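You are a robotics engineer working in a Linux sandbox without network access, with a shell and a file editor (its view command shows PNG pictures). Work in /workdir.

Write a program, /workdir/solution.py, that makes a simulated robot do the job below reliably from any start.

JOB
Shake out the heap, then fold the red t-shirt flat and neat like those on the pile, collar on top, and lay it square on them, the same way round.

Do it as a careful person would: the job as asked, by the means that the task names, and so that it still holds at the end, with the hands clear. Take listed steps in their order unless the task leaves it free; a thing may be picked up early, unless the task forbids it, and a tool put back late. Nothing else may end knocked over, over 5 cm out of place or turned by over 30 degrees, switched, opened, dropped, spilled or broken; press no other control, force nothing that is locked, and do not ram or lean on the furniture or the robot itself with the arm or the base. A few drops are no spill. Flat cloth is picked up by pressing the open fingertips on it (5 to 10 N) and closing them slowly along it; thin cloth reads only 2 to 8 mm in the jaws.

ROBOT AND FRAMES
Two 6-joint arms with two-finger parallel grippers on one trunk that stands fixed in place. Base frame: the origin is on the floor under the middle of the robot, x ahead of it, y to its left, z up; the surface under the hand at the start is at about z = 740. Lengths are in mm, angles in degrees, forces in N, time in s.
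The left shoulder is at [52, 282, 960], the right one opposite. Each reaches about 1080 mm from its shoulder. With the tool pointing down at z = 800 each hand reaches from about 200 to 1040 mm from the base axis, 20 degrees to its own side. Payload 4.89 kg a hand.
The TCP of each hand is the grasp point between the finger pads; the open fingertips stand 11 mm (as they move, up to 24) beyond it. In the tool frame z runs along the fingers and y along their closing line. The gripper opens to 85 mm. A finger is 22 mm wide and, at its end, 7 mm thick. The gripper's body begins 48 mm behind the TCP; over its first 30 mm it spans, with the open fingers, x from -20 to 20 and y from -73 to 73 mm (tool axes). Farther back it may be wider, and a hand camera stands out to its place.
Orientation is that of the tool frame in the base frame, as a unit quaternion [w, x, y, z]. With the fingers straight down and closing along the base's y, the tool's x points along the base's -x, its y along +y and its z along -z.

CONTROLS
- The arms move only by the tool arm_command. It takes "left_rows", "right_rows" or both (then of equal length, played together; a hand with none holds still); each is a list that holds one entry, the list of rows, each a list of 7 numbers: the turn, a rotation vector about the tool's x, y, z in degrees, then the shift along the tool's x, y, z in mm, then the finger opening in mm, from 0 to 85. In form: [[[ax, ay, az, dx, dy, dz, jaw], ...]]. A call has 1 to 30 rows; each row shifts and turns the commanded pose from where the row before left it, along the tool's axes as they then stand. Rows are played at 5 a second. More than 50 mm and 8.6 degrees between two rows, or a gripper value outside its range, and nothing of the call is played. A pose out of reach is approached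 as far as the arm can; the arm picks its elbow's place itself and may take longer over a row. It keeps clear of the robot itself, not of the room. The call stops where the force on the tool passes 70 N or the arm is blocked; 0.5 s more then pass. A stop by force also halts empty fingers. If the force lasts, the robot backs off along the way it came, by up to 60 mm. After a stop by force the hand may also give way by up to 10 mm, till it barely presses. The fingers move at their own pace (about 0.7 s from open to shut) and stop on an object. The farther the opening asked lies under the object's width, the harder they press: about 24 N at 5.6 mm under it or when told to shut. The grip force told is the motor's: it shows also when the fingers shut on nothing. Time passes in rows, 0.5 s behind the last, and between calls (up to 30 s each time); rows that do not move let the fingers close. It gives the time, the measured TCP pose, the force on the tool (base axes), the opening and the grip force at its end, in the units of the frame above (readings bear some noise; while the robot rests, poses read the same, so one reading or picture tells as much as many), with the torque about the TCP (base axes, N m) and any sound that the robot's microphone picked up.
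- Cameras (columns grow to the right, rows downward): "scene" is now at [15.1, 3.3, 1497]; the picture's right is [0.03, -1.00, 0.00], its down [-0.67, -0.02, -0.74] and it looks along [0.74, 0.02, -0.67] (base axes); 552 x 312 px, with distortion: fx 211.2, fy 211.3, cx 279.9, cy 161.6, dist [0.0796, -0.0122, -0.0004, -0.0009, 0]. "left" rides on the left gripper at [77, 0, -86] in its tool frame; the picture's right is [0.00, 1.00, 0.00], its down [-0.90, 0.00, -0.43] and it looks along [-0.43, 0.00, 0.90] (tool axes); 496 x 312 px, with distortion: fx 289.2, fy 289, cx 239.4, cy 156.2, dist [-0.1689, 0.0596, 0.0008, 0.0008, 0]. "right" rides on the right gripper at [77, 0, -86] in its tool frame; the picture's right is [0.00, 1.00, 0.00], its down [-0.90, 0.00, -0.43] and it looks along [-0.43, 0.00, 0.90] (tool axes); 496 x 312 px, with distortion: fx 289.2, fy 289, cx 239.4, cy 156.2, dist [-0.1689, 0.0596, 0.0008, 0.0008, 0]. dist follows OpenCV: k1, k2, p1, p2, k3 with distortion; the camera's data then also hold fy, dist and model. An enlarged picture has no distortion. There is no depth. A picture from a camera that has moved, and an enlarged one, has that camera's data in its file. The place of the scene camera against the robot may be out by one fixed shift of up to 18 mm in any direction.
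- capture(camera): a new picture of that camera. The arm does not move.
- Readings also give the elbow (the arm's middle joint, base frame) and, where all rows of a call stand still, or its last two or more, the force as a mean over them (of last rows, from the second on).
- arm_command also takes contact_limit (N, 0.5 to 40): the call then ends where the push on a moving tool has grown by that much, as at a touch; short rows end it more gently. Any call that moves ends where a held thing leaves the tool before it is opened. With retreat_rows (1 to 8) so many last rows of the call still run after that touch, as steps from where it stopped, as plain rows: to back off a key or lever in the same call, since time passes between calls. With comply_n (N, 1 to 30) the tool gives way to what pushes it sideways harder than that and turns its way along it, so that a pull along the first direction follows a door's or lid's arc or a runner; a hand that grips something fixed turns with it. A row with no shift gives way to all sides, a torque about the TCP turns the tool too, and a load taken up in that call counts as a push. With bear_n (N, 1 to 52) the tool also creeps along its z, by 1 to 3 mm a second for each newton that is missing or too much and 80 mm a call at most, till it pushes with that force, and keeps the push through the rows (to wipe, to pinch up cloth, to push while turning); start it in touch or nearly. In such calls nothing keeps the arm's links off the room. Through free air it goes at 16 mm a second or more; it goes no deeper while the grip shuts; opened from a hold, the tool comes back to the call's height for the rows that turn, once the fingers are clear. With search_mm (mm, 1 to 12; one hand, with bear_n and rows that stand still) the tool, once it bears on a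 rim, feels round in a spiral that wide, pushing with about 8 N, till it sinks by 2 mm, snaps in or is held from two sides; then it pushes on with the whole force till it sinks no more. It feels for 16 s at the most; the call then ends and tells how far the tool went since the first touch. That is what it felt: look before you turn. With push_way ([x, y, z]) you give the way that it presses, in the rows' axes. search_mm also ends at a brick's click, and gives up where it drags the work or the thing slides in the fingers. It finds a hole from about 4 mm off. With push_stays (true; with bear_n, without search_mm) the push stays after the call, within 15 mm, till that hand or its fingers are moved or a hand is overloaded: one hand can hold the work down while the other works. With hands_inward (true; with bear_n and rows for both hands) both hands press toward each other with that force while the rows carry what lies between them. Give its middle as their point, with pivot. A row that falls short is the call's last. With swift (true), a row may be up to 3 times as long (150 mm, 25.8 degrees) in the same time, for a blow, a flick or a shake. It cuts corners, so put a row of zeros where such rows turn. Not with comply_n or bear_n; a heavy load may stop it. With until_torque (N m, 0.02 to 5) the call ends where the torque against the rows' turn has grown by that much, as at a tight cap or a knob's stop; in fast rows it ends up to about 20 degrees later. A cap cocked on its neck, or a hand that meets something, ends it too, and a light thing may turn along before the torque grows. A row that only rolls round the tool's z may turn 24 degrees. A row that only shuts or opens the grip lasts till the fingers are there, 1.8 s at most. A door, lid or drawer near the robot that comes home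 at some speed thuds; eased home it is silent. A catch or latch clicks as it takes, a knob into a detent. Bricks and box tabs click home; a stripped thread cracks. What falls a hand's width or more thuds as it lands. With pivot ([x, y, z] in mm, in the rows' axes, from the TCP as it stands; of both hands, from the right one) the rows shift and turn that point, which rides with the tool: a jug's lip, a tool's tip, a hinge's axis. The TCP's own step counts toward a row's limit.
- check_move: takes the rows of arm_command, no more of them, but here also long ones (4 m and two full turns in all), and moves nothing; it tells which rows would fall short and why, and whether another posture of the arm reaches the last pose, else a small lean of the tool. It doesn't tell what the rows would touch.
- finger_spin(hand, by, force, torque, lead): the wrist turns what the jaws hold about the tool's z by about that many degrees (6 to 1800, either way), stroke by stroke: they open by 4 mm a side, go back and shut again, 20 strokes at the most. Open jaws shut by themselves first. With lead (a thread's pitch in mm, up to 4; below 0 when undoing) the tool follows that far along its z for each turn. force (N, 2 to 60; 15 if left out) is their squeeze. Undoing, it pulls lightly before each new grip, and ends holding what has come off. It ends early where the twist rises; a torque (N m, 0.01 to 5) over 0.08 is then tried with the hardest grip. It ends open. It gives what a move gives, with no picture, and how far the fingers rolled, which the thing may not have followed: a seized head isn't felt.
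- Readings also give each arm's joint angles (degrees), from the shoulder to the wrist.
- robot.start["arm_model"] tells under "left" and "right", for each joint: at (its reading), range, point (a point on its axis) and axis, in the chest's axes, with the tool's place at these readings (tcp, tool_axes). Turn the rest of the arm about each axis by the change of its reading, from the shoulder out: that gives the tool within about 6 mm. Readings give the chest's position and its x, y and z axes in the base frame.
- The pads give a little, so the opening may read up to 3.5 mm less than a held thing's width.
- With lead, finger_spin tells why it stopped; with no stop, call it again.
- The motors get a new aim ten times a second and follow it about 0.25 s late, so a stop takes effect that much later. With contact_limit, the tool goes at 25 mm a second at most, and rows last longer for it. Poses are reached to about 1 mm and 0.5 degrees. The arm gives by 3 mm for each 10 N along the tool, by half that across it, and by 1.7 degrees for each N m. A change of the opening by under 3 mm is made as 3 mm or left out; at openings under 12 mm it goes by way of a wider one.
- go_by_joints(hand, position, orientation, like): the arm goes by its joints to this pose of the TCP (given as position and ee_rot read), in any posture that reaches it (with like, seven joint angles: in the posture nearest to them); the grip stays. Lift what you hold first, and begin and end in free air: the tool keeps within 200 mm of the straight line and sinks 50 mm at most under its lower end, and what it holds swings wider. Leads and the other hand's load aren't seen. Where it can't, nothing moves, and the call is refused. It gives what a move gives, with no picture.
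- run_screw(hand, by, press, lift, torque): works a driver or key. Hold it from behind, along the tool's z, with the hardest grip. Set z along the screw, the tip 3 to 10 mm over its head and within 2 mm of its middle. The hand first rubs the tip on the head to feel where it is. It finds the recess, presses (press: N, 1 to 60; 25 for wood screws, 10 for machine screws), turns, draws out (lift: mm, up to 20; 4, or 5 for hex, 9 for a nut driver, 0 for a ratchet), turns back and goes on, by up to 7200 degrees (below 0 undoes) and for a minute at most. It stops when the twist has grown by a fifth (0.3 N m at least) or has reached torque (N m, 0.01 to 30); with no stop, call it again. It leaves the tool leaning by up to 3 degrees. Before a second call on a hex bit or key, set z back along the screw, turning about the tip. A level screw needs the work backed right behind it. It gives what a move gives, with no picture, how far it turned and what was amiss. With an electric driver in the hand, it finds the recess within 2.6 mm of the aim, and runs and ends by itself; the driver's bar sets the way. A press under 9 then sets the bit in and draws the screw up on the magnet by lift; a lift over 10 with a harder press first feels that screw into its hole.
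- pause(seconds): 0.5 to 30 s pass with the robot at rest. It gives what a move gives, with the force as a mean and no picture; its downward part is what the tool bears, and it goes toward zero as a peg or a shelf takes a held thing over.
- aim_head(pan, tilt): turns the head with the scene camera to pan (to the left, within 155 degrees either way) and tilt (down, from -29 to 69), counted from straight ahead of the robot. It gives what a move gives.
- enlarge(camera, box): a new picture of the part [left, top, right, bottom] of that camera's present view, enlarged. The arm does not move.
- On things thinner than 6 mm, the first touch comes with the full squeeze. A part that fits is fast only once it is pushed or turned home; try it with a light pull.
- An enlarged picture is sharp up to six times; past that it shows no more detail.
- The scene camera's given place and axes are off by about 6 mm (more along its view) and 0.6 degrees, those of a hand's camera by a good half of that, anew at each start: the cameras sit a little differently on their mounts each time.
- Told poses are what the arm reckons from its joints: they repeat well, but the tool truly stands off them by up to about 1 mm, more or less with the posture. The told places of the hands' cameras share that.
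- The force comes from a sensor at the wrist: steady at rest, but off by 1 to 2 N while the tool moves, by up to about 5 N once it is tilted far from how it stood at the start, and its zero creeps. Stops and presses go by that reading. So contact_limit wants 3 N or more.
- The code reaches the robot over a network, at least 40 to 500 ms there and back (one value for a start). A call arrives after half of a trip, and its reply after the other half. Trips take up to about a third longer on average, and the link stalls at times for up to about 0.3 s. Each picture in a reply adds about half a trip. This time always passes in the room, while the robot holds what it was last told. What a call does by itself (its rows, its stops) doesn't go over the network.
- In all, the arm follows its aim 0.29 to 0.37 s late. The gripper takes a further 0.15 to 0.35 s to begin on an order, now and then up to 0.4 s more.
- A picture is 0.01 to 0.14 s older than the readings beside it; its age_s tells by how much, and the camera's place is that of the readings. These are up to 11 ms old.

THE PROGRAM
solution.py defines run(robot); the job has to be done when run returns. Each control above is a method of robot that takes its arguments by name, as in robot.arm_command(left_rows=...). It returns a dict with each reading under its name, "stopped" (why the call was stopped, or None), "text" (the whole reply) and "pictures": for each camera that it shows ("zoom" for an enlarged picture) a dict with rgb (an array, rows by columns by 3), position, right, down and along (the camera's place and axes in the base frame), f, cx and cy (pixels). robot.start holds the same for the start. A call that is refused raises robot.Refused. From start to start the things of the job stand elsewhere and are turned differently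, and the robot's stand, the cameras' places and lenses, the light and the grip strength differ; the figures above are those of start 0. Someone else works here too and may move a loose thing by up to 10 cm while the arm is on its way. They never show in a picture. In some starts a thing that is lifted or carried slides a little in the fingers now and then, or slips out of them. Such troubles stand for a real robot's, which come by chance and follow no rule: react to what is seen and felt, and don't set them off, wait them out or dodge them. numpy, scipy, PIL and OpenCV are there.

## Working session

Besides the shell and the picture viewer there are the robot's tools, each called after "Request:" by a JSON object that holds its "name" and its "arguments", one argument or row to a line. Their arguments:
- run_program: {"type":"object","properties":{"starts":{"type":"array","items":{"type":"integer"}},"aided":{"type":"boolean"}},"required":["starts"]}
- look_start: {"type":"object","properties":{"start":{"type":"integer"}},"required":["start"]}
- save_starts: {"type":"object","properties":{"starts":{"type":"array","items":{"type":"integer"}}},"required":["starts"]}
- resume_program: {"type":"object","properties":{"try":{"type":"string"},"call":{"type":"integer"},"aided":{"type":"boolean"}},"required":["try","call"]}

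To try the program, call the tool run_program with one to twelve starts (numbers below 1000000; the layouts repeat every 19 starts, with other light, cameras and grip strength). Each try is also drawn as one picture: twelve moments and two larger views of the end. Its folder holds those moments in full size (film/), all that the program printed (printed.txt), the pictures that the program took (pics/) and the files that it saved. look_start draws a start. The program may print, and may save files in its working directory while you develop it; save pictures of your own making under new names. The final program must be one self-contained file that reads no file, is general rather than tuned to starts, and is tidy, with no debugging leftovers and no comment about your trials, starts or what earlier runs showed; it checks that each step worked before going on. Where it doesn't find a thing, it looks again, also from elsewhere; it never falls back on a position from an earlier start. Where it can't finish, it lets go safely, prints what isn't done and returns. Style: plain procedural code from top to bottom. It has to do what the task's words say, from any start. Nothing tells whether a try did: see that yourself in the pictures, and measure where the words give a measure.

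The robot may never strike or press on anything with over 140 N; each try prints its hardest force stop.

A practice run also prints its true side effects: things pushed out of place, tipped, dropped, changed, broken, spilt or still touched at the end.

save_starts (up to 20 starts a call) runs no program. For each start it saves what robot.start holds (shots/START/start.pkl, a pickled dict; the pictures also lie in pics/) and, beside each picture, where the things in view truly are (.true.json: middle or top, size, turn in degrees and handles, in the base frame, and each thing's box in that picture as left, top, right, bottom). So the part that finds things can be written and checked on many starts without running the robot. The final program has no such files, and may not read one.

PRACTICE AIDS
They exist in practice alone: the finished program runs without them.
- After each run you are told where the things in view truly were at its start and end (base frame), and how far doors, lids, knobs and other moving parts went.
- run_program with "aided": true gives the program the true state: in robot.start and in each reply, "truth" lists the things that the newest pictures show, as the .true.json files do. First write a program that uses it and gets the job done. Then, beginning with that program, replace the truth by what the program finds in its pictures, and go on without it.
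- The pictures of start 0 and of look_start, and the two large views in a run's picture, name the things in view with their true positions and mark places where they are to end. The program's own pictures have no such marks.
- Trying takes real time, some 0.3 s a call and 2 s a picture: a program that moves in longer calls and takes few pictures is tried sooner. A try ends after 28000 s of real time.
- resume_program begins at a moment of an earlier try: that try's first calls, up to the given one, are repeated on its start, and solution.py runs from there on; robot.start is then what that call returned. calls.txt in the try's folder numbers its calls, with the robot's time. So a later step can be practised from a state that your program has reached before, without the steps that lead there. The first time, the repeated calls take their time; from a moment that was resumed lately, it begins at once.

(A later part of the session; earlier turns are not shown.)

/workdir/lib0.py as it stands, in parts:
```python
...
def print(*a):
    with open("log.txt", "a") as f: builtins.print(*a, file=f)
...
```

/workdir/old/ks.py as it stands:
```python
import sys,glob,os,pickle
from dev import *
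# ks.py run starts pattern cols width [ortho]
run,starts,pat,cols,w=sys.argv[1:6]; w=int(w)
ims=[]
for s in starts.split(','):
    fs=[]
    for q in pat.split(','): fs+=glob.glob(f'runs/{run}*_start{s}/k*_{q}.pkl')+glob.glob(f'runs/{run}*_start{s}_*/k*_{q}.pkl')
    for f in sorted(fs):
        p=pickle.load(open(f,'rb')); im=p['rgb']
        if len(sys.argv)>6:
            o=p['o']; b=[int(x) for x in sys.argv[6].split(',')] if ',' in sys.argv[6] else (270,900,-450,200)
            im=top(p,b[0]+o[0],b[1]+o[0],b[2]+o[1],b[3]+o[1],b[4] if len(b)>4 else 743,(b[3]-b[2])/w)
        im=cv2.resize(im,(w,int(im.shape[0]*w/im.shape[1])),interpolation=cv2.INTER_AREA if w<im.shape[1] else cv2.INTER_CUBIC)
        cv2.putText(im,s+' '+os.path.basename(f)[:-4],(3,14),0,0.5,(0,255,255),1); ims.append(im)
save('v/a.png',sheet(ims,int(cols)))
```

```bash
cd /workdir && cat lg.sh; cat endv.py; cat ks.py; ls runs | tail -15; ./lg.sh 019 "variant|on pile|packet|DONE|GAVE|seam" | cut -c1-170
```

```text
#!/bin/bash
# lg.sh run pattern
for d in $(ls -d runs/$1* | sort -t t -k3 -n); do echo "== $d"; grep -E "$2" $d/log.txt | sed -e 's/call.*real [0-9]*//' -e 's/F\[[^]]*\]//g' | cut -c1-190; done
import sys,glob,os,pickle,re
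from dev import *
# endv.py run idx[,idx] cols [starts]: pictures on the pile, in the pile's frame
run,idx,cols=sys.argv[1:4]; ims=[]; S=float(os.environ.get('S',1.0))
only=sys.argv[4].split(',') if len(sys.argv)>4 else None
def unit(a): return np.array([np.cos(np.radians(a)),np.sin(np.radians(a))])
for d in sorted(glob.glob(f'runs/{run}*'),key=lambda d:int(d.split('start')[1].split('_')[0])):
    if only and d.split('start')[1].split('_')[0] not in only: continue
    fs=sorted(glob.glob(f'{d}/k*_end.pkl'),key=lambda f:int(os.path.basename(f)[1:].split('_')[0]))
    ls=[l for l in open(d+'/log.txt') if "pile {" in l]
    if not ls: continue
    l=ls[-1]; n=[float(x) for x in re.findall(r'-?\d+\.\d*',l.split('pile')[1])]
    mid,h,L,W=np.array(n[:2]),n[2],n[3],n[4]
    ps=[(f,pickle.load(open(f,'rb'))) for f in fs]
    ps=[(f,p) for f,p in ps if p['position'][2]>280 and 'dist' in p]
    done=set()
    for i in map(int,idx.split(',')):
        if not -len(ps)<=i<len(ps) or i%len(ps) in done: continue
        done.add(i%len(ps))
        f,p=ps[i]
        a,b=np.meshgrid(np.arange(150,-150,-S),np.arange(130,-130,-S),indexing='ij')
        P=mid+a[...,None]*unit(h)+b[...,None]*unit(h+90)
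        uv=np.nan_to_num(project(p,np.concatenate([P,np.full(a.shape+(1,),56.)],-1)),nan=-10).astype(np.float32)
        im=cv2.remap(p['rgb'],uv[...,0],uv[...,1],cv2.INTER_CUBIC)
        cv2.rectangle(im,(int((130-W/2)/S),int((150-L/2)/S)),(int((130+W/2)/S),int((150+L/2)/S)),(0,255,0),1)
        t=d.split('start')[1]+' '+os.path.basename(f)[:-4]
        cv2.putText(im,t,(3,14),0,0.5,(0,0,0),3); cv2.putText(im,t,(3,14),0,0.5,(0,255,255),1); ims.append(im)
save(os.environ.get('O','v/a.png'),sheet(ims,int(cols)))
import sys,glob,os,pickle
from dev import *
# ks.py run starts names cols width [o|x0,x1,y0,y1[,z]]   (table frame)
run,starts,pat,cols,w=sys.argv[1:6]; w=int(w)
ims=[]
ss=starts.split(',') if starts!='all' else sorted({d.split('start')[1].split('_')[0] for d in glob.glob(f'runs/{run}*')},key=int)
for s in ss:
    fs=[]
    for q in pat.split(','): fs+=glob.glob(f'runs/{run}*_start{s}/k*{q}.pkl')+glob.glob(f'runs/{run}*_start{s}_*/k*{q}.pkl')
    for f in sorted(set(fs)):
        p=pickle.load(open(f,'rb')); im=p['rgb']
        if p['down'][2]>0.2 or p['down'][0]>0.5: im=im[::-1,::-1].copy()
        if len(sys.argv)>6:
            b=[int(x) for x in sys.argv[6].split(',')] if ',' in sys.argv[6] else (-30,600,-580,50)
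            im=top(p,b[0],b[1],b[2],b[3],b[4] if len(b)>4 else 3,(b[3]-b[2])/w)
        im=cv2.resize(im,(w,int(im.shape[0]*w/im.shape[1])),interpolation=cv2.INTER_AREA if w<im.shape[1] else cv2.INTER_CUBIC)
        cv2.putText(im,s+' '+os.path.basename(f)[:-4],(3,14),0,0.5,(0,0,0),3); cv2.putText(im,s+' '+os.path.basename(f)[:-4],(3,14),0,0.5,(0,255,255),1); ims.append(im)
save('v/a.png',sheet(ims,int(cols)))
018_start33
018_start34
018_start35
019_start38
019_start39
019_start42
019_start48
019_start49
019_start52
019_start59
019_start60
019_start62
019_start66
019_start69
019_start85
== runs/019_start38
[122.2]   seam 0.01 depth 81 aside 28
[215.6]   packet -214 12 [[82.0, 85.0, 84.0, 79.0], [106.0, 103.0, 104.0, 99.0]] faults [15.  3. 13.]
[229.7]   variant 22
[260.4]   on pile [[-16.0, 8.0], [-8.0, 20.0], [-10.0, 30.0]] [-15.  23.]
[281.0]   on pile [[-22.0, 8.0], [-6.0, 20.0], [-10.0, 30.0]] [-15.  23.]
[281.0]   seam 0.04 depth 44 aside -2
[281.0] DONE
[284.0] GAVE UP forced
[473.9]   seam 0.016 depth 44 aside -8
[559.2]   packet -220 -3 [[83.0, 82.0, 82.0, 76.0], [103.0, 102.0, 96.0, 91.0]] faults [12.  3.  3.]
[572.2]   variant 34
[601.5]   on pile [[-34.0, 22.0], [-26.0, 30.0], [-24.0, -6.0]] [32. 18.]
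[614.4]   on pile [[-14.0, 20.0], [-10.0, 30.0], [-12.0, -8.0]] [32. 18.]
[614.4]   seam 0.034 depth 44 aside 12
[614.4] DONE
== runs/019_start39
[139.0]   seam 0.009 depth 82 aside 30
[255.7]   packet -226 -7 [[100.0, 100.0, 97.0, 89.0], [99.0, 95.0, 91.0, 87.0]] faults [21.  3.  1.]
[272.5]   variant 34
[305.0]   on pile [[8.0, -10.0], [4.0, 6.0], [6.0, 10.0]] [-9. 15.]
[305.0]   seam 0.038 depth 87 aside 22
[305.0] DONE
[309.6] GAVE UP forced
[768.5] GAVE UP the shirt couldn't be laid out flat
== runs/019_start42
[117.9]   seam 0.009 depth 80 aside 28
[203.4]   packet -221 -13 [[87.0, 90.0, 90.0, 90.0], [105.0, 101.0, 96.0, 92.0]] faults [22.  8.  1.]
[218.0]   variant 22
[236.4] GAVE UP the right hand didn't get to its place
[666.9] GAVE UP the shirt couldn't be laid out flat
== runs/019_start48
[133.5]   seam 0.01 depth 80 aside 24
[229.4]   packet -232 -21 [[96.0, 96.0, 93.0, 88.0], [96.0, 96.0, 98.0, 93.0]] faults [15.  3.  3.]
[229.4] GAVE UP forced
[660.1] GAVE UP the shirt couldn't be laid out flat
== runs/019_start49
[134.1]   seam 0.01 depth 80 aside 28
[224.0]   packet -223 -4 [[92.0, 92.0, 88.0, 88.0], [110.0, 108.0, 103.0, 98.0]] faults [27.  4.  6.]
[239.0]   variant 34
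[269.4]   on pile [[19.0, 45.0], [-1.0, 17.0], [-23.0, -15.0]] [3. 7.]
[286.2]   on pile [[27.0, 43.0], [13.0, 15.0], [-7.0, -23.0]] [-3.  9.]
[303.2]   on pile [[27.0, 43.0], [9.0, 23.0], [-19.0, -5.0]] [ 1. 15.]
[303.2]   seam 0.017 depth 89 aside -12
[303.2] GAVE UP the collar doesn't show in the middle on top
[429.6]   seam 0.01 depth 90 aside 0
[522.8]   packet -225 -10 [[82.0, 83.0, 83.0, 82.0], [105.0, 100.0, 95.0, 89.0]] faults [12.  8.  2.]
[542.0]   variant 22
[572.1]   on pile [[-29.0, 7.0], [-21.0, 13.0], [-13.0, 19.0]] [8. 8.]
[584.0]   on pile [[-9.0, -3.0], [-5.0, 9.0], [-3.0, 15.0]] [10.  6.]
[584.0]   seam 0.036 depth 73 aside 6
[584.0] DONE
== runs/019_start52
[131.6]   seam 0.009 depth 69 aside 0
[235.0]   packet -224 -7 [[90.0, 88.0, 84.0, 87.0], [107.0, 104.0, 100.0, 95.0]] faults [24.  5.  6.]
[235.0] GAVE UP forced
[688.8] GAVE UP the shirt couldn't be laid out flat
== runs/019_start59
[94.2]   seam 0.01 depth 91 aside 6
[183.4]   packet -222 -1 [[91.0, 95.0, 93.0, 87.0], [99.0, 104.0, 102.0, 97.0]] faults [20.  1.  2.]
[198.6]   variant 34
[228.9]   on pile [[5.0, -9.0], [7.0, 7.0], [7.0, 15.0]] [-5. 17.]
[228.9]   seam 0.039 depth 43 aside 24
[228.9] DONE
[232.1] GAVE UP forced
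[609.4]   seam 0.036 depth 61 aside -4
[659.8] GAVE UP the shirt couldn't be laid out flat
== runs/019_start60
[125.0]   seam 0.01 depth 83 aside 28
[214.2]   packet -227 -4 [[93.0, 95.0, 89.0, 84.0], [98.0, 94.0, 89.0, 86.0]] faults [15.  3.  9.]
[214.2] GAVE UP forced
[354.7]   seam 0.009 depth 90 aside 18
[444.3]   packet -228 -11 [[100.0, 103.0, 95.0, 90.0], [98.0, 95.0, 92.0, 87.0]] faults [22.  3.  3.]
[456.4]   variant 34
[485.4]   on pile [[33.0, -29.0], [29.0, -21.0], [-1.0, -11.0]] [3. 1.]
[497.0]   on pile [[31.0, -9.0], [25.0, -5.0], [-11.0, -5.0]] [ 1. -3.]
[497.0]   seam 0.028 depth 78 aside -28
[497.0] DONE
== runs/019_start62
[95.2]   seam 0.01 depth 66 aside -6
[186.4]   packet -218 6 [[93.0, 94.0, 88.0, 84.0], [96.0, 97.0, 94.0, 89.0]] faults [15.  1. 11.]
[204.6]   variant 22
[234.9]   on pile [[9.0, -5.0], [11.0, 5.0], [7.0, 7.0]] [-3. 11.]
[234.9]   seam 0.038 depth 85 aside 2
[234.9] DONE
[237.7] GAVE UP forced
[394.3]   seam 0.039 depth 61 aside -6
[588.7] GAVE UP the shirt couldn't be laid out flat
== runs/019_start66
[124.8]   seam 0.009 depth 77 aside 28
[218.6]   packet -224 -12 [[93.0, 95.0, 94.0, 92.0], [104.0, 101.0, 98.0, 90.0]] faults [21.  7.  3.]
[231.0]   variant 22
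[260.3]   on pile [[-1.0, -5.0], [5.0, 9.0], [5.0, 13.0]] [-12.  22.]
[260.3]   seam 0.025 depth 42 aside 4
[260.3] DONE
[263.1] GAVE UP forced
[662.2]   seam 0.036 depth 66 aside 16
[688.5] GAVE UP the shirt couldn't be laid out flat
== runs/019_start69
[89.3]   seam 0.009 depth 78 aside 28
[180.8]   packet -224 -11 [[90.0, 92.0, 92.0, 87.0], [93.0, 93.0, 93.0, 92.0]] faults [11.  2.  1.]
[194.3]   variant 34
[225.9]   on pile [[-13.0, 7.0], [-7.0, 11.0], [3.0, 9.0]] [ 2. 12.]
[225.9]   seam 0.036 depth 80 aside -4
[225.9] DONE
[228.9] GAVE UP forced
[455.4]   seam 0.038 depth 54 aside 4
[608.6] GAVE UP the shirt couldn't be laid out flat
== runs/019_start85
[85.5]   seam 0.009 depth 47 aside -26
[177.6]   packet -224 -12 [[96.0, 90.0, 88.0, 89.0], [95.0, 90.0, 88.0, 85.0]] faults [16.  2.  4.]
[192.6]   variant 34
[221.0]   on pile [[7.0, -19.0], [13.0, -17.0], [11.0, -7.0]] [-4. 12.]
[239.7]   on pile [[5.0, -11.0], [9.0, -9.0], [9.0, -5.0]] [-6. 12.]
[239.7]   seam 0.027 depth 78 aside 18
[239.7] DONE
[243.4] GAVE UP forced
[658.8] GAVE UP the shirt couldn't be laid out flat
```

```bash
cd /workdir && python endv.py 019 0,1,2,3,4,5,6 7 38,39,49,59,60,62,66,69,85 && python -c "
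from PIL import Image; print(Image.open('v/a.png').size)"
```

```text
(1820, 1500)
```

View /workdir/v/a.png

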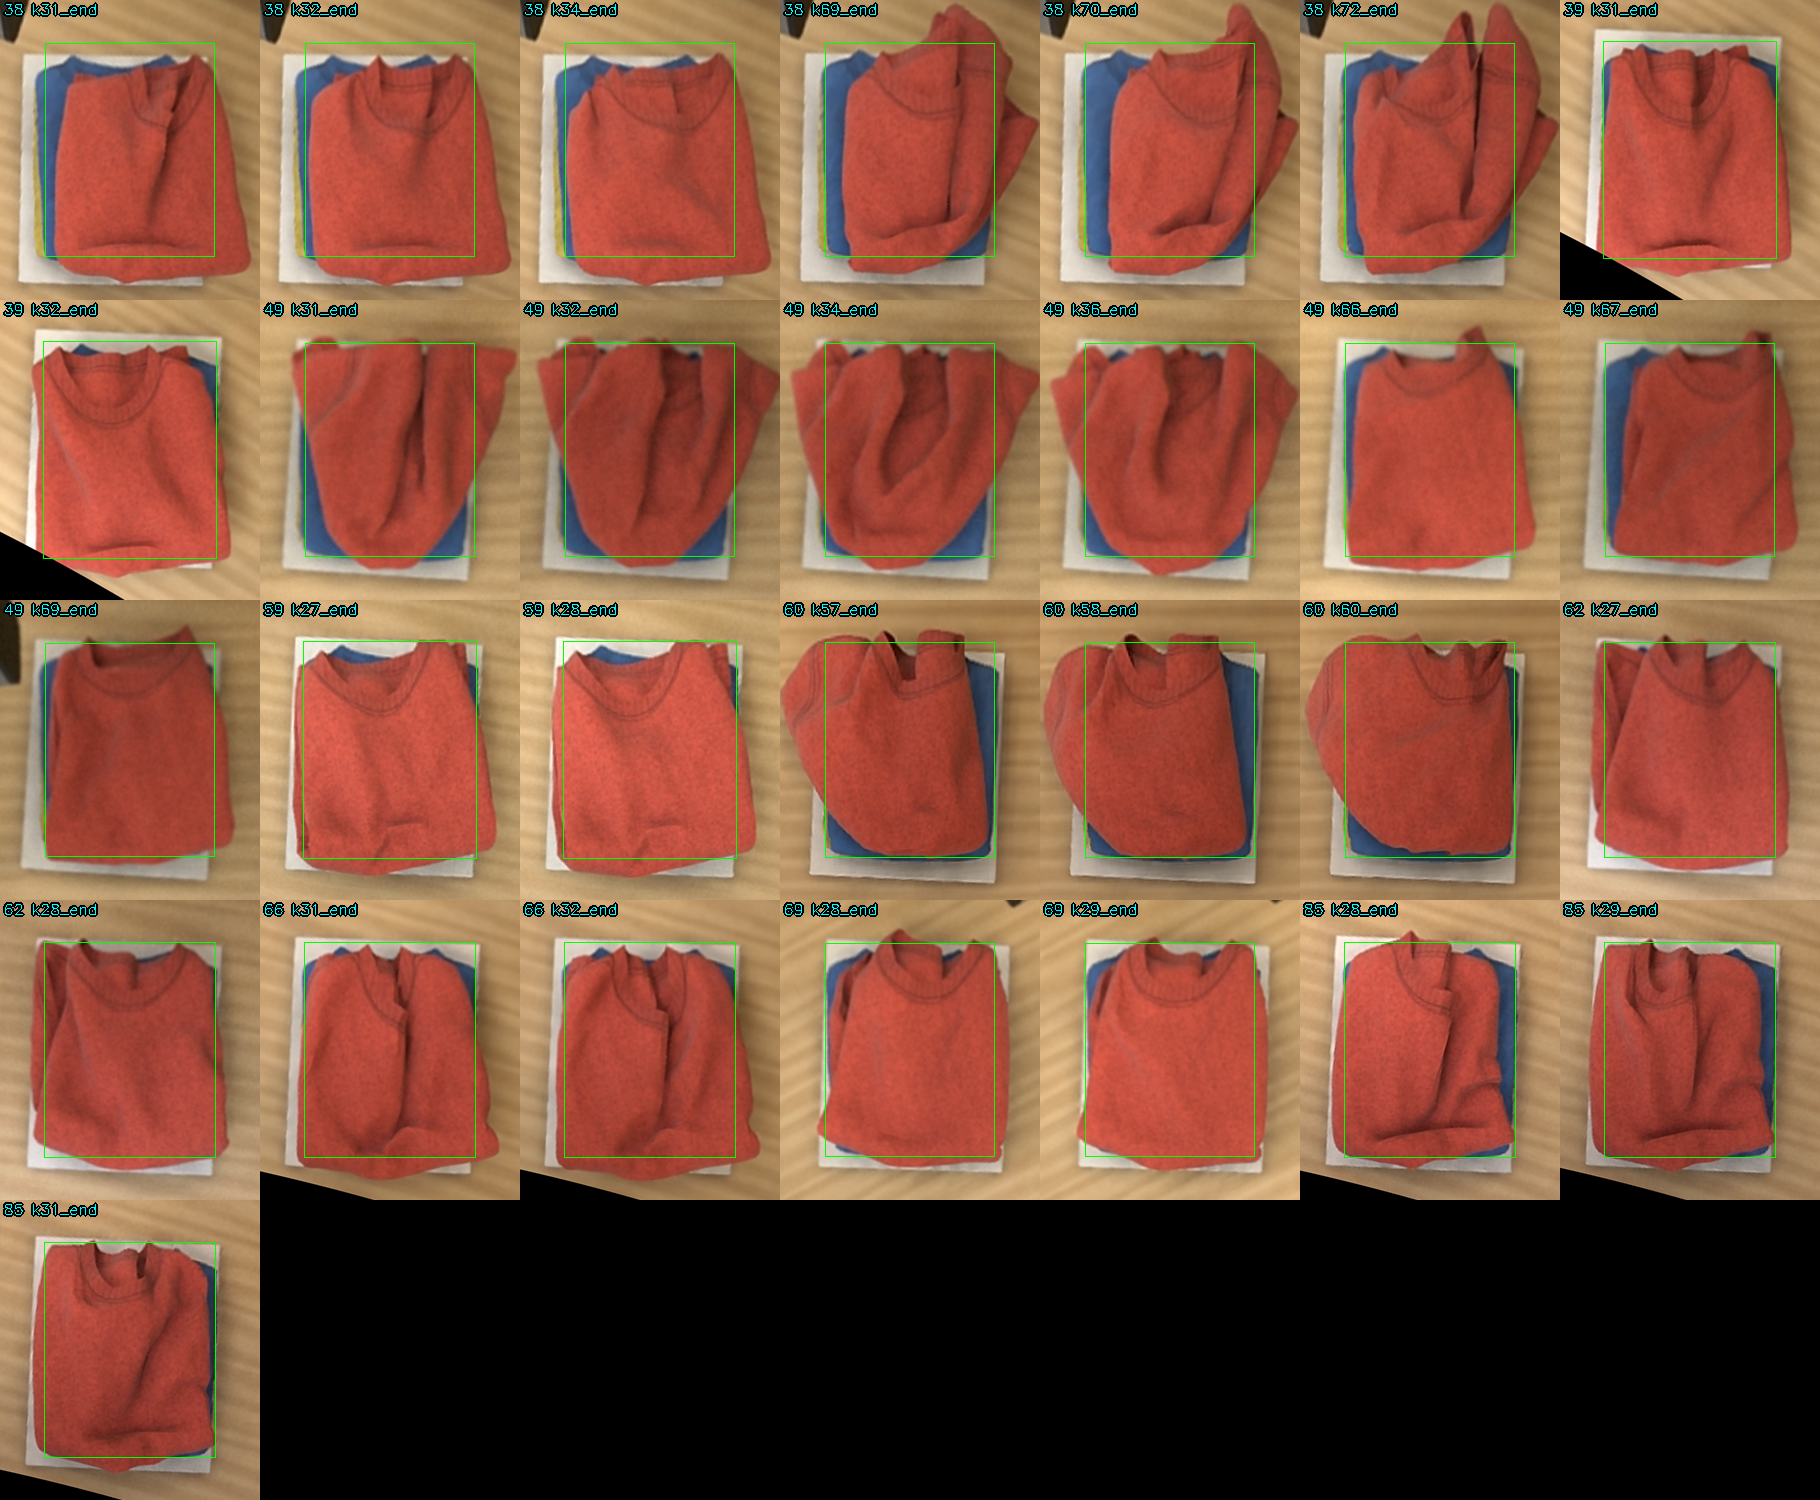

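```bash
cd /workdir && for d in runs/01[789]*; do echo -n "$d "; grep -m1 corner $d/log.txt | tr '\n' ' '; grep -m1 "pile {" $d/log.txt | sed -e 's/np.float64//g' | cut -c1-200; echo; done | grep -v '^$' | cut -c1-230; cat dev.py | head -60; ls shots | head -30; cat runs/019_start42/log.txt | sed -n '/variant/,+6p' | cut -c1-250
```

```text
runs/017_start105 [4.4] corner [ 254. -116.  740.] [9.0] pile {'middle': array([ 221.1, -667.6]), 'heading': (-0.061894564372778405), 'length': (210.05988985732154), 'width': (169.06873345770697)}
runs/017_start12 [4.2] corner [248.  86. 740.] [10.1] pile {'middle': array([ 262.3, -611. ]), 'heading': (-30.41623679074695), 'length': (211.77717419854113), 'width': (169.42820707921632)}
runs/017_start13 [2.9] corner [256.  86. 740.] [6.1] pile {'middle': array([ 291.5, -717.6]), 'heading': (-13.046821116202636), 'length': (210.21743902153247), 'width': (166.5457693693043)}
runs/017_start14 [3.3] corner [302.  30. 740.] [7.6] pile {'middle': array([ 229.3, -637.6]), 'heading': (-1.8847837297829528), 'length': (214.51053124339742), 'width': (170.64145490269703)}
runs/017_start15 [5.2] corner [310. 148. 740.] [11.9] pile {'middle': array([ 264.6, -636.3]), 'heading': (-12.981163048249527), 'length': (214.94835619884753), 'width': (171.14263779227718)}
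runs/017_start16 [3.1] corner [302. 238. 740.] [5.2] pile {'middle': array([ 321.7, -700.4]), 'heading': (-11.328635924490413), 'length': (211.39870246989278), 'width': (168.54828783671428)}
runs/017_start17 [2.7] corner [308.  42. 740.] [7.0] pile {'middle': array([ 233.4, -715.3]), 'heading': (21.297155019736095), 'length': (217.81098508100962), 'width': (172.10140845448132)}
runs/017_start18 [3.5] corner [300. 138. 740.] [7.0] pile {'middle': array([ 312.8, -632.5]), 'heading': (-7.632474127498426), 'length': (214.3029102180738), 'width': (171.46418994257115)}
runs/017_start43 [4.2] corner [ 256. -116.  740.] [7.8] pile {'middle': array([ 263.2, -674.5]), 'heading': (6.271966102898773), 'length': (213.94407100264908), 'width': (170.85128022192907)}
runs/017_start44 [4.4] corner [ 300. -154.  740.] [12.0] pile {'middle': array([ 289.3, -614.2]), 'heading': (18.554697390378664), 'length': (214.5219103579396), 'width': (168.77777921093136)}
runs/017_start47 [3.2] corner [204. 182. 740.] [6.5] pile {'middle': array([ 226.5, -678.7]), 'heading': (14.772379255869566), 'length': (212.91324472147886), 'width': (169.05400993531651)}
runs/017_start58 [3.6] corner [ 352. -106.  740.] [10.5] pile {'middle': array([ 182.5, -683.8]), 'heading': (28.99035853622911), 'length': (213.02233508364145), 'width': (168.58880687056148)}
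runs/018_start24 [3.9] corner [ 254. -110.  740.] [204.8] pile {'middle': array([ 263.7, -677.9]), 'heading': (6.059097006813943), 'length': (214.84168407829668), 'width': (170.38737980298004)}
runs/018_start25 [4.1] corner [ 306. -156.  740.] [223.3] pile {'middle': array([ 287.5, -615. ]), 'heading': (18.595182261343098), 'length': (212.65999145108444), 'width': (168.29230192961433)}
runs/018_start26 [3.0] corner [252.  94. 740.] [218.2] pile {'middle': array([ 283.3, -656.3]), 'heading': (21.794173827266377), 'length': (216.1420302900719), 'width': (170.46618390209153)}
runs/018_start27 [4.6] corner [310.  38. 740.] [214.0] pile {'middle': array([ 228.4, -616.9]), 'heading': (-22.8386239557085), 'length': (215.660370686304), 'width': (171.9986373905721)}
runs/018_start28 [2.6] corner [206. 192. 740.] [238.8] pile {'middle': array([ 227.3, -682.7]), 'heading': (14.27424194659639), 'length': (214.18077013865712), 'width': (170.39496670406135)}
runs/018_start29 [3.2] corner [ 250. -106.  740.] 
runs/018_start30 [3.2] corner [ 356. -106.  740.] [241.5] pile {'middle': array([ 259.7, -721.3]), 'heading': (-3.7465603531798024), 'length': (214.62060810823237), 'width': (169.79811610521978)}
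runs/018_start31 [2.8] corner [256.  94. 740.] [217.4] pile {'middle': array([ 262.2, -613. ]), 'heading': (-30.24156958107858), 'length': (214.0923220082007), 'width': (170.3200106589428)}
runs/018_start32 [3.6] corner [256.  92. 740.] [227.7] pile {'middle': array([ 290.9, -722.2]), 'heading': (-13.236289079411563), 'length': (212.74554541896944), 'width': (169.04834071290128)}
runs/018_start33 [3.5] corner [296.  44. 740.] 
runs/018_start34 [3.9] corner [310. 138. 740.] [180.2] pile {'middle': array([ 263.3, -632.5]), 'heading': (-12.958587784865472), 'length': (213.48200886401892), 'width': (170.0063031411858)}
runs/018_start35 [4.8] corner [302. 234. 740.] [258.1] pile {'middle': array([ 319.7, -696. ]), 'heading': (-11.38090923222876), 'length': (207.1558534725581), 'width': (166.4822122087557)}
runs/019_start38 [3.8] corner [306. 128. 740.] [218.1] pile {'middle': array([ 336. , -659.3]), 'heading': (20.657260815121163), 'length': (213.34000656889168), 'width': (168.7671811325319)}
runs/019_start39 [4.1] corner [ 354. -110.  740.] [259.7] pile {'middle': array([ 181.1, -683.7]), 'heading': (28.97672000992941), 'length': (217.08419760689802), 'width': (172.38415164160966)}
runs/019_start42 [3.8] corner [302. -12. 740.] [205.8] pile {'middle': array([ 170.2, -654. ]), 'heading': (165.03827150819365), 'length': (208.6459774339814), 'width': (167.6973383588536)}
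runs/019_start48 [3.7] corner [ 254. -108.  740.] 
runs/019_start49 [4.3] corner [ 350. -116.  740.] [227.4] pile {'middle': array([ 259.4, -719.4]), 'heading': (-4.002103956446263), 'length': (213.39239221385793), 'width': (170.59354178723544)}
runs/019_start52 [3.9] corner [306.  36. 740.] 
runs/019_start59 [3.0] corner [252. 190. 740.] [185.9] pile {'middle': array([ 262.3, -648.4]), 'heading': (8.3405927410071), 'length': (217.68645147443567), 'width': (173.2788900852683)}
runs/019_start60 [2.8] corner [306.  -8. 740.] [446.6] pile {'middle': array([ 317. , -666.8]), 'heading': (-3.3089547417798713), 'length': (214.25453456076872), 'width': (169.99280946464862)}
runs/019_start62 [3.6] corner [ 252. -108.  740.] [189.5] pile {'middle': array([ 264.4, -675.8]), 'heading': (6.166447093847637), 'length': (214.51066864298974), 'width': (170.59943542981867)}
runs/019_start66 [2.9] corner [200. 186. 740.] [221.1] pile {'middle': array([ 227.8, -681.8]), 'heading': (14.742761133771296), 'length': (215.17684527077927), 'width': (170.90133965356534)}
runs/019_start69 [2.9] corner [252.  90. 740.] [183.3] pile {'middle': array([ 260.9, -613.4]), 'heading': (-30.067727312598095), 'length': (212.34039460624933), 'width': (169.5267085896917)}
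runs/019_start85 [2.5] corner [206. 198. 740.] [180.2] pile {'middle': array([ 226.1, -687.6]), 'heading': (14.889145153236711), 'length': (215.3782589632027), 'width': (170.84845603277216)}
import cv2, numpy as np, json, pickle
def load(path):
    c=json.load(open(path.replace('.png','.json')))
    c={k:(np.array(v,float) if isinstance(v,list) else v) for k,v in c.items()}
    c['rgb']=cv2.imread(path)[:,:,::-1].copy()
    return c
def project(p,P):
    d=np.asarray(P,float)-p['position']
    z=d@p['along']; z=np.where(z>1e-6,z,np.nan)
    x=d@p['right']/z; y=d@p['down']/z
    k=p.get('dist')
    if k is not None:
        r2=x*x+y*y; g=1+k[0]*r2+k[1]*r2*r2+k[4]*r2**3
        x,y=x*g+2*k[2]*x*y+k[3]*(r2+2*x*x), y*g+k[2]*(r2+2*y*y)+2*k[3]*x*y
        x=np.where(r2<3.5,x,np.nan)
    return np.stack([p['f']*x+p['cx'],p.get('fy',p['f'])*y+p['cy']],-1)
def top(p,x0,x1,y0,y1,z=740,s=2.0):
    X,Y=np.meshgrid(np.arange(x1,x0,-s),np.arange(y1,y0,-s),indexing='ij')
    uv=np.nan_to_num(project(p,np.stack([X,Y,np.full_like(X,z)],-1)),nan=-10).astype(np.float32)
    return cv2.remap(p['rgb'],uv[...,0],uv[...,1],cv2.INTER_CUBIC)
def grid(im,x0,x1,y0,y1,s,step=100):
    im=im.copy()
    for x in range(int(np.ceil(x0/step))*step,int(x1),step):
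        r=int((x1-x)/s); cv2.line(im,(0,r),(im.shape[1],r),(255,255,255),1); cv2.putText(im,str(x),(2,r-2),0,0.4,(0,0,0),1)
    for y in range(int(np.ceil(y0/step))*step,int(y1),step):
        r=int((y1-y)/s); cv2.line(im,(r,0),(r,im.shape[0]),(255,255,255),1); cv2.putText(im,str(y),(r+2,12),0,0.4,(0,0,0),1)
    return im
def save(n,im): cv2.imwrite(n,np.ascontiguousarray(im[:,:,::-1]))
def sheet(ims,cols,w=None):
    if w: ims=[cv2.resize(i,(w,int(i.shape[0]*w/i.shape[1])),interpolation=cv2.INTER_AREA if w<i.shape[1] else cv2.INTER_CUBIC) for i in ims]
    H=max(i.shape[0] for i in ims);W=max(i.shape[1] for i in ims)
    ims=[np.pad(i,((0,H-i.shape[0]),(0,W-i.shape[1]),(0,0))) for i in ims]
    while len(ims)%cols: ims.append(np.zeros_like(ims[0]))
    return np.vstack([np.hstack(ims[k:k+cols]) for k in range(0,len(ims),cols)])
0
1
10
11
12
13
14
15
16
17
18
2
3
4
5
6
7
8
9
[218.0]   variant 22
[227.9] laid call 110 real 1563 l [128 120 230 -78   0   0] F[-0.1 -0.4  0.5] gap 84.8 r [ 257 -676   71   75  -42   11] F[-0.8  0.2  0.4] gap 4.5
[227.9]       T [[57, -693, 51], [80, -554, 48], [147, -665, 77], [119, -615, 70], [85, -635, 55]] 0.24 110.0
[236.4]   !! right hand out of reach, approached as far as the arm can: row 13 (row 13: joint 6 at its end (1 is at the shoulder); short by 3.0 mm and 5.0 degrees)
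[236.4] GAVE UP the right hand didn't get to its place
[249.2] look call 121 real 1611 l [128 120 230 -78   0   0] F[-0.3 -0.7  0.3] gap 84.8 r [ 152 -618  499    0  -12    0] F[-0.6  0.7 -0.1] gap 84.8
[249.2]       T [[57, -693, 51], [80, -554, 48], [146, -665, 77], [117, -615, 69], [84, -634, 53]] 0.25 109.0
```

View /workdir/start0/pics/000_scene.png

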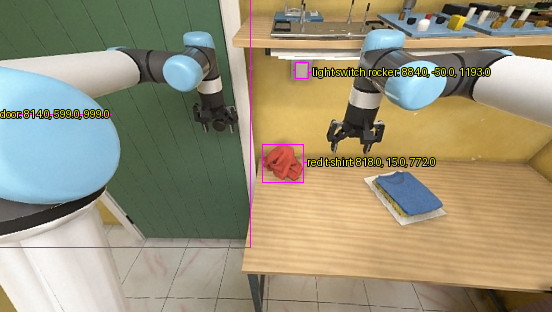

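```bash
cd /workdir && grep -h "pile {" runs/0*_start4/log.txt runs/0*_start23/log.txt runs/0*_start42/log.txt 2>/dev/null | cut -c1-220; python ks.py 019 42 pile 3 496; cat shots/4/pics/000_scene.true.json | head -60
```

```text
[7.6] pile {'middle': array([ 168.6, -652. ]), 'heading': np.float64(160.91117056153507), 'length': np.float64(215.3820512791159), 'width': np.float64(168.1598667805015)}
[205.8] pile {'middle': array([ 170.2, -654. ]), 'heading': np.float64(165.03827150819365), 'length': np.float64(208.6459774339814), 'width': np.float64(167.6973383588536)}
{"time_s": 0.0, "things": [{"name": "red t-shirt", "centre": [827.0, -165.0, 773.0], "corners": [[709.0, -208.0, 748.0], [780.0, -263.0, 742.0], [898.0, -203.0, 753.0], [881.0, -65.0, 743.0]], "top_z": 852.0, "own_corners": [[828.0, -86.0, 741.0], [833.0, -159.0, 741.0], [728.0, -210.0, 741.0], [894.0, -118.0, 747.0]], "lies_open": 0.19, "neck": [801.0, -249.0, 745.0], "box": [259, 143, 294, 174]}, {"name": "door", "centre": [814.0, 449.0, 999.0], "handles": [[744.0, 122.0, 1020.0]], "moves": "turns", "axis": [0.0, 0.0, -1.0], "pivot": [790.0, 842.0, 1000.0], "now": 0.0, "shut_open": [0.0, 100.0], "box": [-27, -13, 250, 263]}, {"name": "light switch rocker", "centre": [884.0, -200.0, 1193.0], "handles": [[884.0, -200.0, 1173.0]], "moves": "turns", "axis": [0.0, -1.0, 0.0], "pivot": [885.0, -200.0, 1193.0], "now": 7.0, "shut_open": [-7.0, 7.0], "box": [276, 73, 286, 87]}]}
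```

View /workdir/v/a.png

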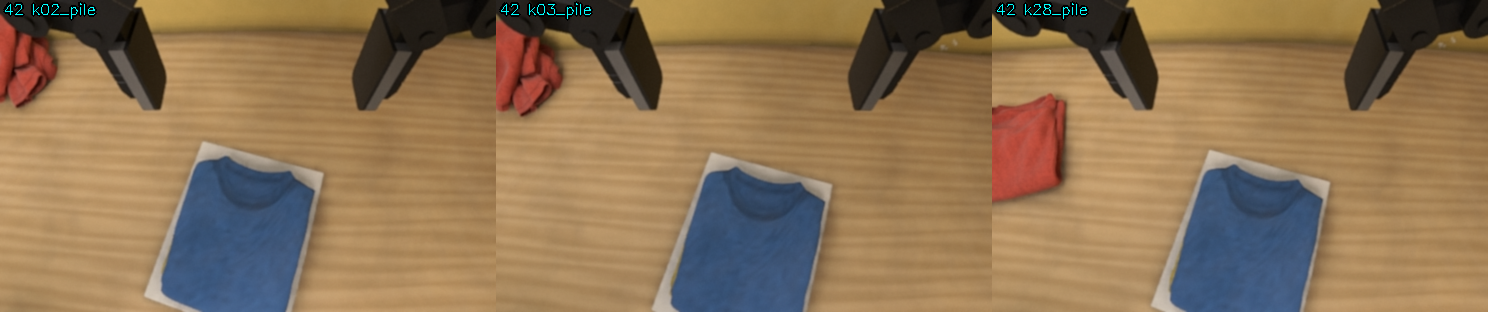

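```bash
cd /workdir && cat src/e_exp.py; cat exp.sh ev.sh; ls runs | tr '\n' ' '; ls old; which gcc g++ cc clang; python -c "import numba" ; nproc; free -g
```

```text
def resume(robot, corner):
    corner = np.array(corner, float)
    chest = (np.array([-200, -520, 0]) - corner, np.array([120, 520, 950]) - corner, 0)
    world.update(robot=robot, reading=robot.start, corner=corner, boxes=ROOM + [chest],
                 jaw={h: 85.0 if robot.start[h + "_finger_gap"] > 12 else 0.0 for h in HANDS})


def snap(name, at, half=260):
    tag(name)
    p = dict(world["reading"]["pictures"]["left"]) if False else DEV["leftpic"]
    uv = project(p, np.array(at[:2], float), at[2]); r = half * p["f"] / length(np.array(at) - p["position"])
    take_picture("left", np.clip([uv[0] - r, uv[1] - r * .63, uv[0] + r, uv[1] + r * .63], 0, [495, 311, 495, 311]))


def watch():
    move({"left": dict(at=[250, 0, 240], yaw=-90, lean=[0, -40])}, step=80)
    tag("w"); DEV["leftpic"] = take_picture("left")


def end_look(pile):
    tag("end"); x, y = pile["middle"]
    move({"right": dict(at=[pose_of("right")[0], y, 200])}, step=80)
    p = look_at_pile(pile["middle"]); tell("end"); return p


def run(robot):
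    resume(robot, [350, -112, 740])
    pile = dict(middle=np.array([180.6, -684.3]), heading=29.0, length=216, width=171)
    tag("half"); picture = take_picture("right")
    shirt = largest(red(top_view(picture, TABLE_GRID, 12)))
    heading = 14.0
    outline = outline_of(shirt, TABLE_GRID)
    along, side = outline @ unit(heading), outline @ unit(heading + 90)
    A, S, PA, PS = unit(heading), unit(heading + 90), unit(pile["heading"]), unit(pile["heading"] + 90)
    log("packet", along.min(), along.max(), side.min(), side.max())
    middle = (along.min() + along.max()) / 2 * A + (side.min() + side.max()) / 2 * S
    L, W = np.ptp(along), np.ptp(side)
    R = lambda at, z, **k: {"right": dict(at=[*at, z], **k)}
    _, jaw, inset, lean, under = VARIANT.split(); jaw, inset, lean, under = float(jaw), float(inset), float(lean), float(under)
    edge = along[np.abs(side - middle @ S) < 15].min()
    at = (middle @ S) * S + (edge + inset) * A
    pinch(picture, {"right": spot(at, heading, 0, jaw, 12, 3)})
    yaw = pose_of("right")[3]; turn = -np.sign(yaw - heading)
    legs = [R(at + 10 * A, 60, lean=-0.3 * lean * A), R(at - 20 * A, 140, lean=-0.7 * lean * A), R([150, at[1] - 40], 230, lean=-lean * A)]
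    goal = pile["middle"] + 150 * PA
    total = 180 * turn - heading + pile["heading"]
    for t in (0.25, 0.5, 0.75, 1):
        legs.append(R([150 + (goal[0] - 150) * t * t, at[1] - 40 + (goal[1] - at[1] + 40) * t], 280, yaw=yaw + total * t, lean=-lean * unit(heading + total * t)))
    move(*legs, step=40)
    move({"left": dict(at=[200, 0, 200], yaw=-90, lean=[0, -55])}, step=80)
    tag("w"); DEV["leftpic"] = take_picture("left")
    snap("s", [*goal, 180], 200)
    drop = 195; end = pile["middle"] - (108 - 32) * PA
    move(R(goal + 20 * PA, 50 + drop - under), R(goal - 80 * PA, 50 + drop - under - 15), step=25)
    snap("s", [*(end + drop * PA), 130], 200)
    move(R(end + 80 * PA, 50 + 100), step=25)
    snap("s", [*(end + 150 * PA), 100], 200)
    move(R(end + 25 * PA, 50 + 45), R(end, 50 + 20), step=25)
    snap("s", [*pile["middle"], 70], 200)
    let_go({"right": -PA}, 55)
    for sign in (-1, 1):
        p = end_look(pile)
        grid = patch(pile["middle"], pile["heading"], 170, 150)
        o = outline_of(largest(red(top_view(p, grid, 62))), grid) - pile["middle"]
        a, u = o @ PA, o @ PS * sign
        v = a.max() - 42
        edge = u[np.abs(a - v) < 8].max()
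        log("tug", sign, a.min(), a.max(), edge)
        place = pile["middle"] + v * PA + sign * (edge - 6) * PS
        pinch(None, {"right": spot(place, pile["heading"] + 90, 0, 40, 62, 2)})
        move({"right": dict(by=[0, 0, 10])}, {"right": dict(by=[*(sign * (86 - edge) * PS), 0])}, step=15)
        move({"right": dict(jaw=30)}, {"right": dict(by=[*(sign * 6 * PS), 50])})
    end_look(pile)
#!/bin/bash
python build.py c_unfold d_fold e_exp && printf '\nVARIANT = "%s"\n' "$1" >> solution.py
#!/bin/bash
# ev.sh run start box : log + snaps + rectified end views
grep -v '  T ' runs/$1_start$2/log.txt | cut -c1-170 | sed 's/l \[.*gap 85.. r/r/'; python ks.py $1 $2 s 4 380; mv v/a.png v/b.png;  python ks.py $1 $2 end 4 380 $3; python -c "
from dev import *
a,b=cv2.imread('v/b.png'),cv2.imread('v/a.png')
cv2.imwrite('v/a.png',np.vstack([a,b]))"
002_start12 003_start0 004_start0 005_start0 005_start16 005_start6 005_start9 006_start0 006_start1 006_start11 006_start12 006_start14 006_start16 006_start2 006_start3 006_start5 006_start6 006_start8 006_start9 007_start0 007_start14 008_start0 008_start1 008_start10 008_start11 008_start2 008_start3 008_start4 008_start5 008_start6 008_start7 008_start8 008_start9 009_start12 009_start13 009_start14 009_start15 009_start16 009_start17 009_start18 010_start0 010_start1 010_start10 010_start11 010_start2 010_start3 010_start4 010_start5 010_start6 010_start7 010_start8 010_start9 011_start1 012_start1 013_start1 014_start1 015_start1 016_start1 017_start105 017_start12 017_start13 017_start14 017_start15 017_start16 017_start17 017_start18 017_start43 017_start44 017_start47 017_start58 018_start24 018_start25 018_start26 018_start27 018_start28 018_start29 018_start30 018_start31 018_start32 018_start33 018_start34 018_start35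 019_start38 019_start39 019_start42 019_start48 019_start49 019_start52 019_start59 019_start60 019_start62 019_start66 019_start69 019_start85 017
e.py
kin.py
ks.py
src_010
2
               total        used        free      shared  buff/cache   available
Mem:               3           0           3           0           0           3
Swap:              0           0           0which: no gcc in (/usr/local/sbin:/usr/local/bin:/usr/sbin:/usr/bin:/sbin:/bin)
which: no g++ in (/usr/local/sbin:/usr/local/bin:/usr/sbin:/usr/bin:/sbin:/bin)
which: no cc in (/usr/local/sbin:/usr/local/bin:/usr/sbin:/usr/bin:/sbin:/bin)
which: no clang in (/usr/local/sbin:/usr/local/bin:/usr/sbin:/usr/bin:/sbin:/bin)
Traceback (most recent call last):
  File "<string>", line 1, in <module>
    import numba
ModuleNotFoundError: No module named 'numba'
```

```bash
cd /workdir && python ks.py 019 49,60,38,69,62,59,39,66,85 packet 6 300 200,560,-420,-60 && grep -E "strip|halved|pinched" runs/019_start49/log.txt | cut -c1-60 | head -20; ls runs/019_start49 runs/019_start49/film
```

```text
[22.7] pinched call 13 real 68 l [ 78 121 230   0   0   0] F
[46.1] pinched call 24 real 261 l [303 -48   4 -45   1   0] 
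[77.6] pinched call 37 real 521 l [ 59 -36   1 -45   0   0] 
[109.7] pinched call 50 real 766 l [ 341 -100    2  -84    0
[141.7] pinched call 63 real 954 l [ 79 119 229 -80   0   0]
[157.6] pinched call 71 real 1034 l [ 80 120 230 -80   0   0
[173.1] pinched call 79 real 1114 l [ 80 120 230 -80   0   0
[194.3] pinched call 87 real 1236 l [ 80 121 230 -80   0   0
[201.4] strip call 91 real 1277 l [ 80 121 230 -80   0   0] 
[213.9] pinched call 96 real 1355 l [  29 -213    6  -80    
[224.0] halved call 100 real 1432 l [ 79 120 229 -80   0   0
[239.0] pinched call 108 real 1496 l [ 80 119 230 -80   0   
[280.8] pinched call 123 real 1971 l [ 80 119 230 -80   0   
[297.6] pinched call 131 real 2168 l [ 80 119 230 -80   0   
[323.9] pinched call 144 real 2377 l [ 79 122 230 -80   0   
[351.9] pinched call 155 real 2598 l [287 -69   5 -45   0   
[379.1] pinched call 168 real 2823 l [ 69 -38   5 -45   1   
[406.1] pinched call 181 real 3096 l [ 319 -113    1  -81   
[437.6] pinched call 194 real 3311 l [ 79 120 231 -79   0   
[456.2] pinched call 202 real 3441 l [ 80 120 230 -79   0   
runs/019_start49:
calls.txt
film
film.png
k01_table.pkl
k02_pile.pkl
k03_pile.pkl
k04_over.pkl
k05_hover.pkl
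k06_over.pkl
k07_hover.pkl
k08_hover.pkl
k09_over.pkl
k10_hover.pkl
k11_hover.pkl
k12_over.pkl
k13_hover.pkl
k14_hover.pkl
k15_over.pkl
k16_zoom.pkl
k17_hover.pkl
k18_side.pkl
k19_hover.pkl
k20_side.pkl
k21_hover.pkl
k22_side.pkl
k23_hover.pkl
k24_side.pkl
k25_hover.pkl
k26_hover.pkl
k27_half.pkl
k28_pile.pkl
k29_packet.pkl
k30_hover.pkl
k31_end.pkl
k32_end.pkl
k33_hover.pkl
k34_end.pkl
k35_hover.pkl
k36_end.pkl
k37_zoom.pkl
k38_over.pkl
k39_over.pkl
k40_hover.pkl
k41_over.pkl
k42_hover.pkl
k43_hover.pkl
k44_over.pkl
k45_hover.pkl
k46_hover.pkl
k47_over.pkl
k48_hover.pkl
k49_hover.pkl
k50_over.pkl
k51_zoom.pkl
k52_hover.pkl
k53_side.pkl
k54_hover.pkl
k55_side.pkl
k56_hover.pkl
k57_side.pkl
k58_hover.pkl
k59_side.pkl
k60_hover.pkl
k61_hover.pkl
k62_half.pkl
k63_pile.pkl
k64_packet.pkl
k65_hover.pkl
k66_end.pkl
k67_end.pkl
k68_hover.pkl
k69_end.pkl
k70_zoom.pkl
k71_scene.pkl
log.txt
pics
printed.txt
shade16.pkl
shade37.pkl
shade51.pkl
shade70.pkl
solution.py

runs/019_start49/film:
00_0s.png
01_32s.png
02_59s.png
03_83s.png
04_110s.png
05_144s.png
06_194s.png
07_246s.png
08_313s.png
09_395s.png
10_491s.png
11_590s.png
```

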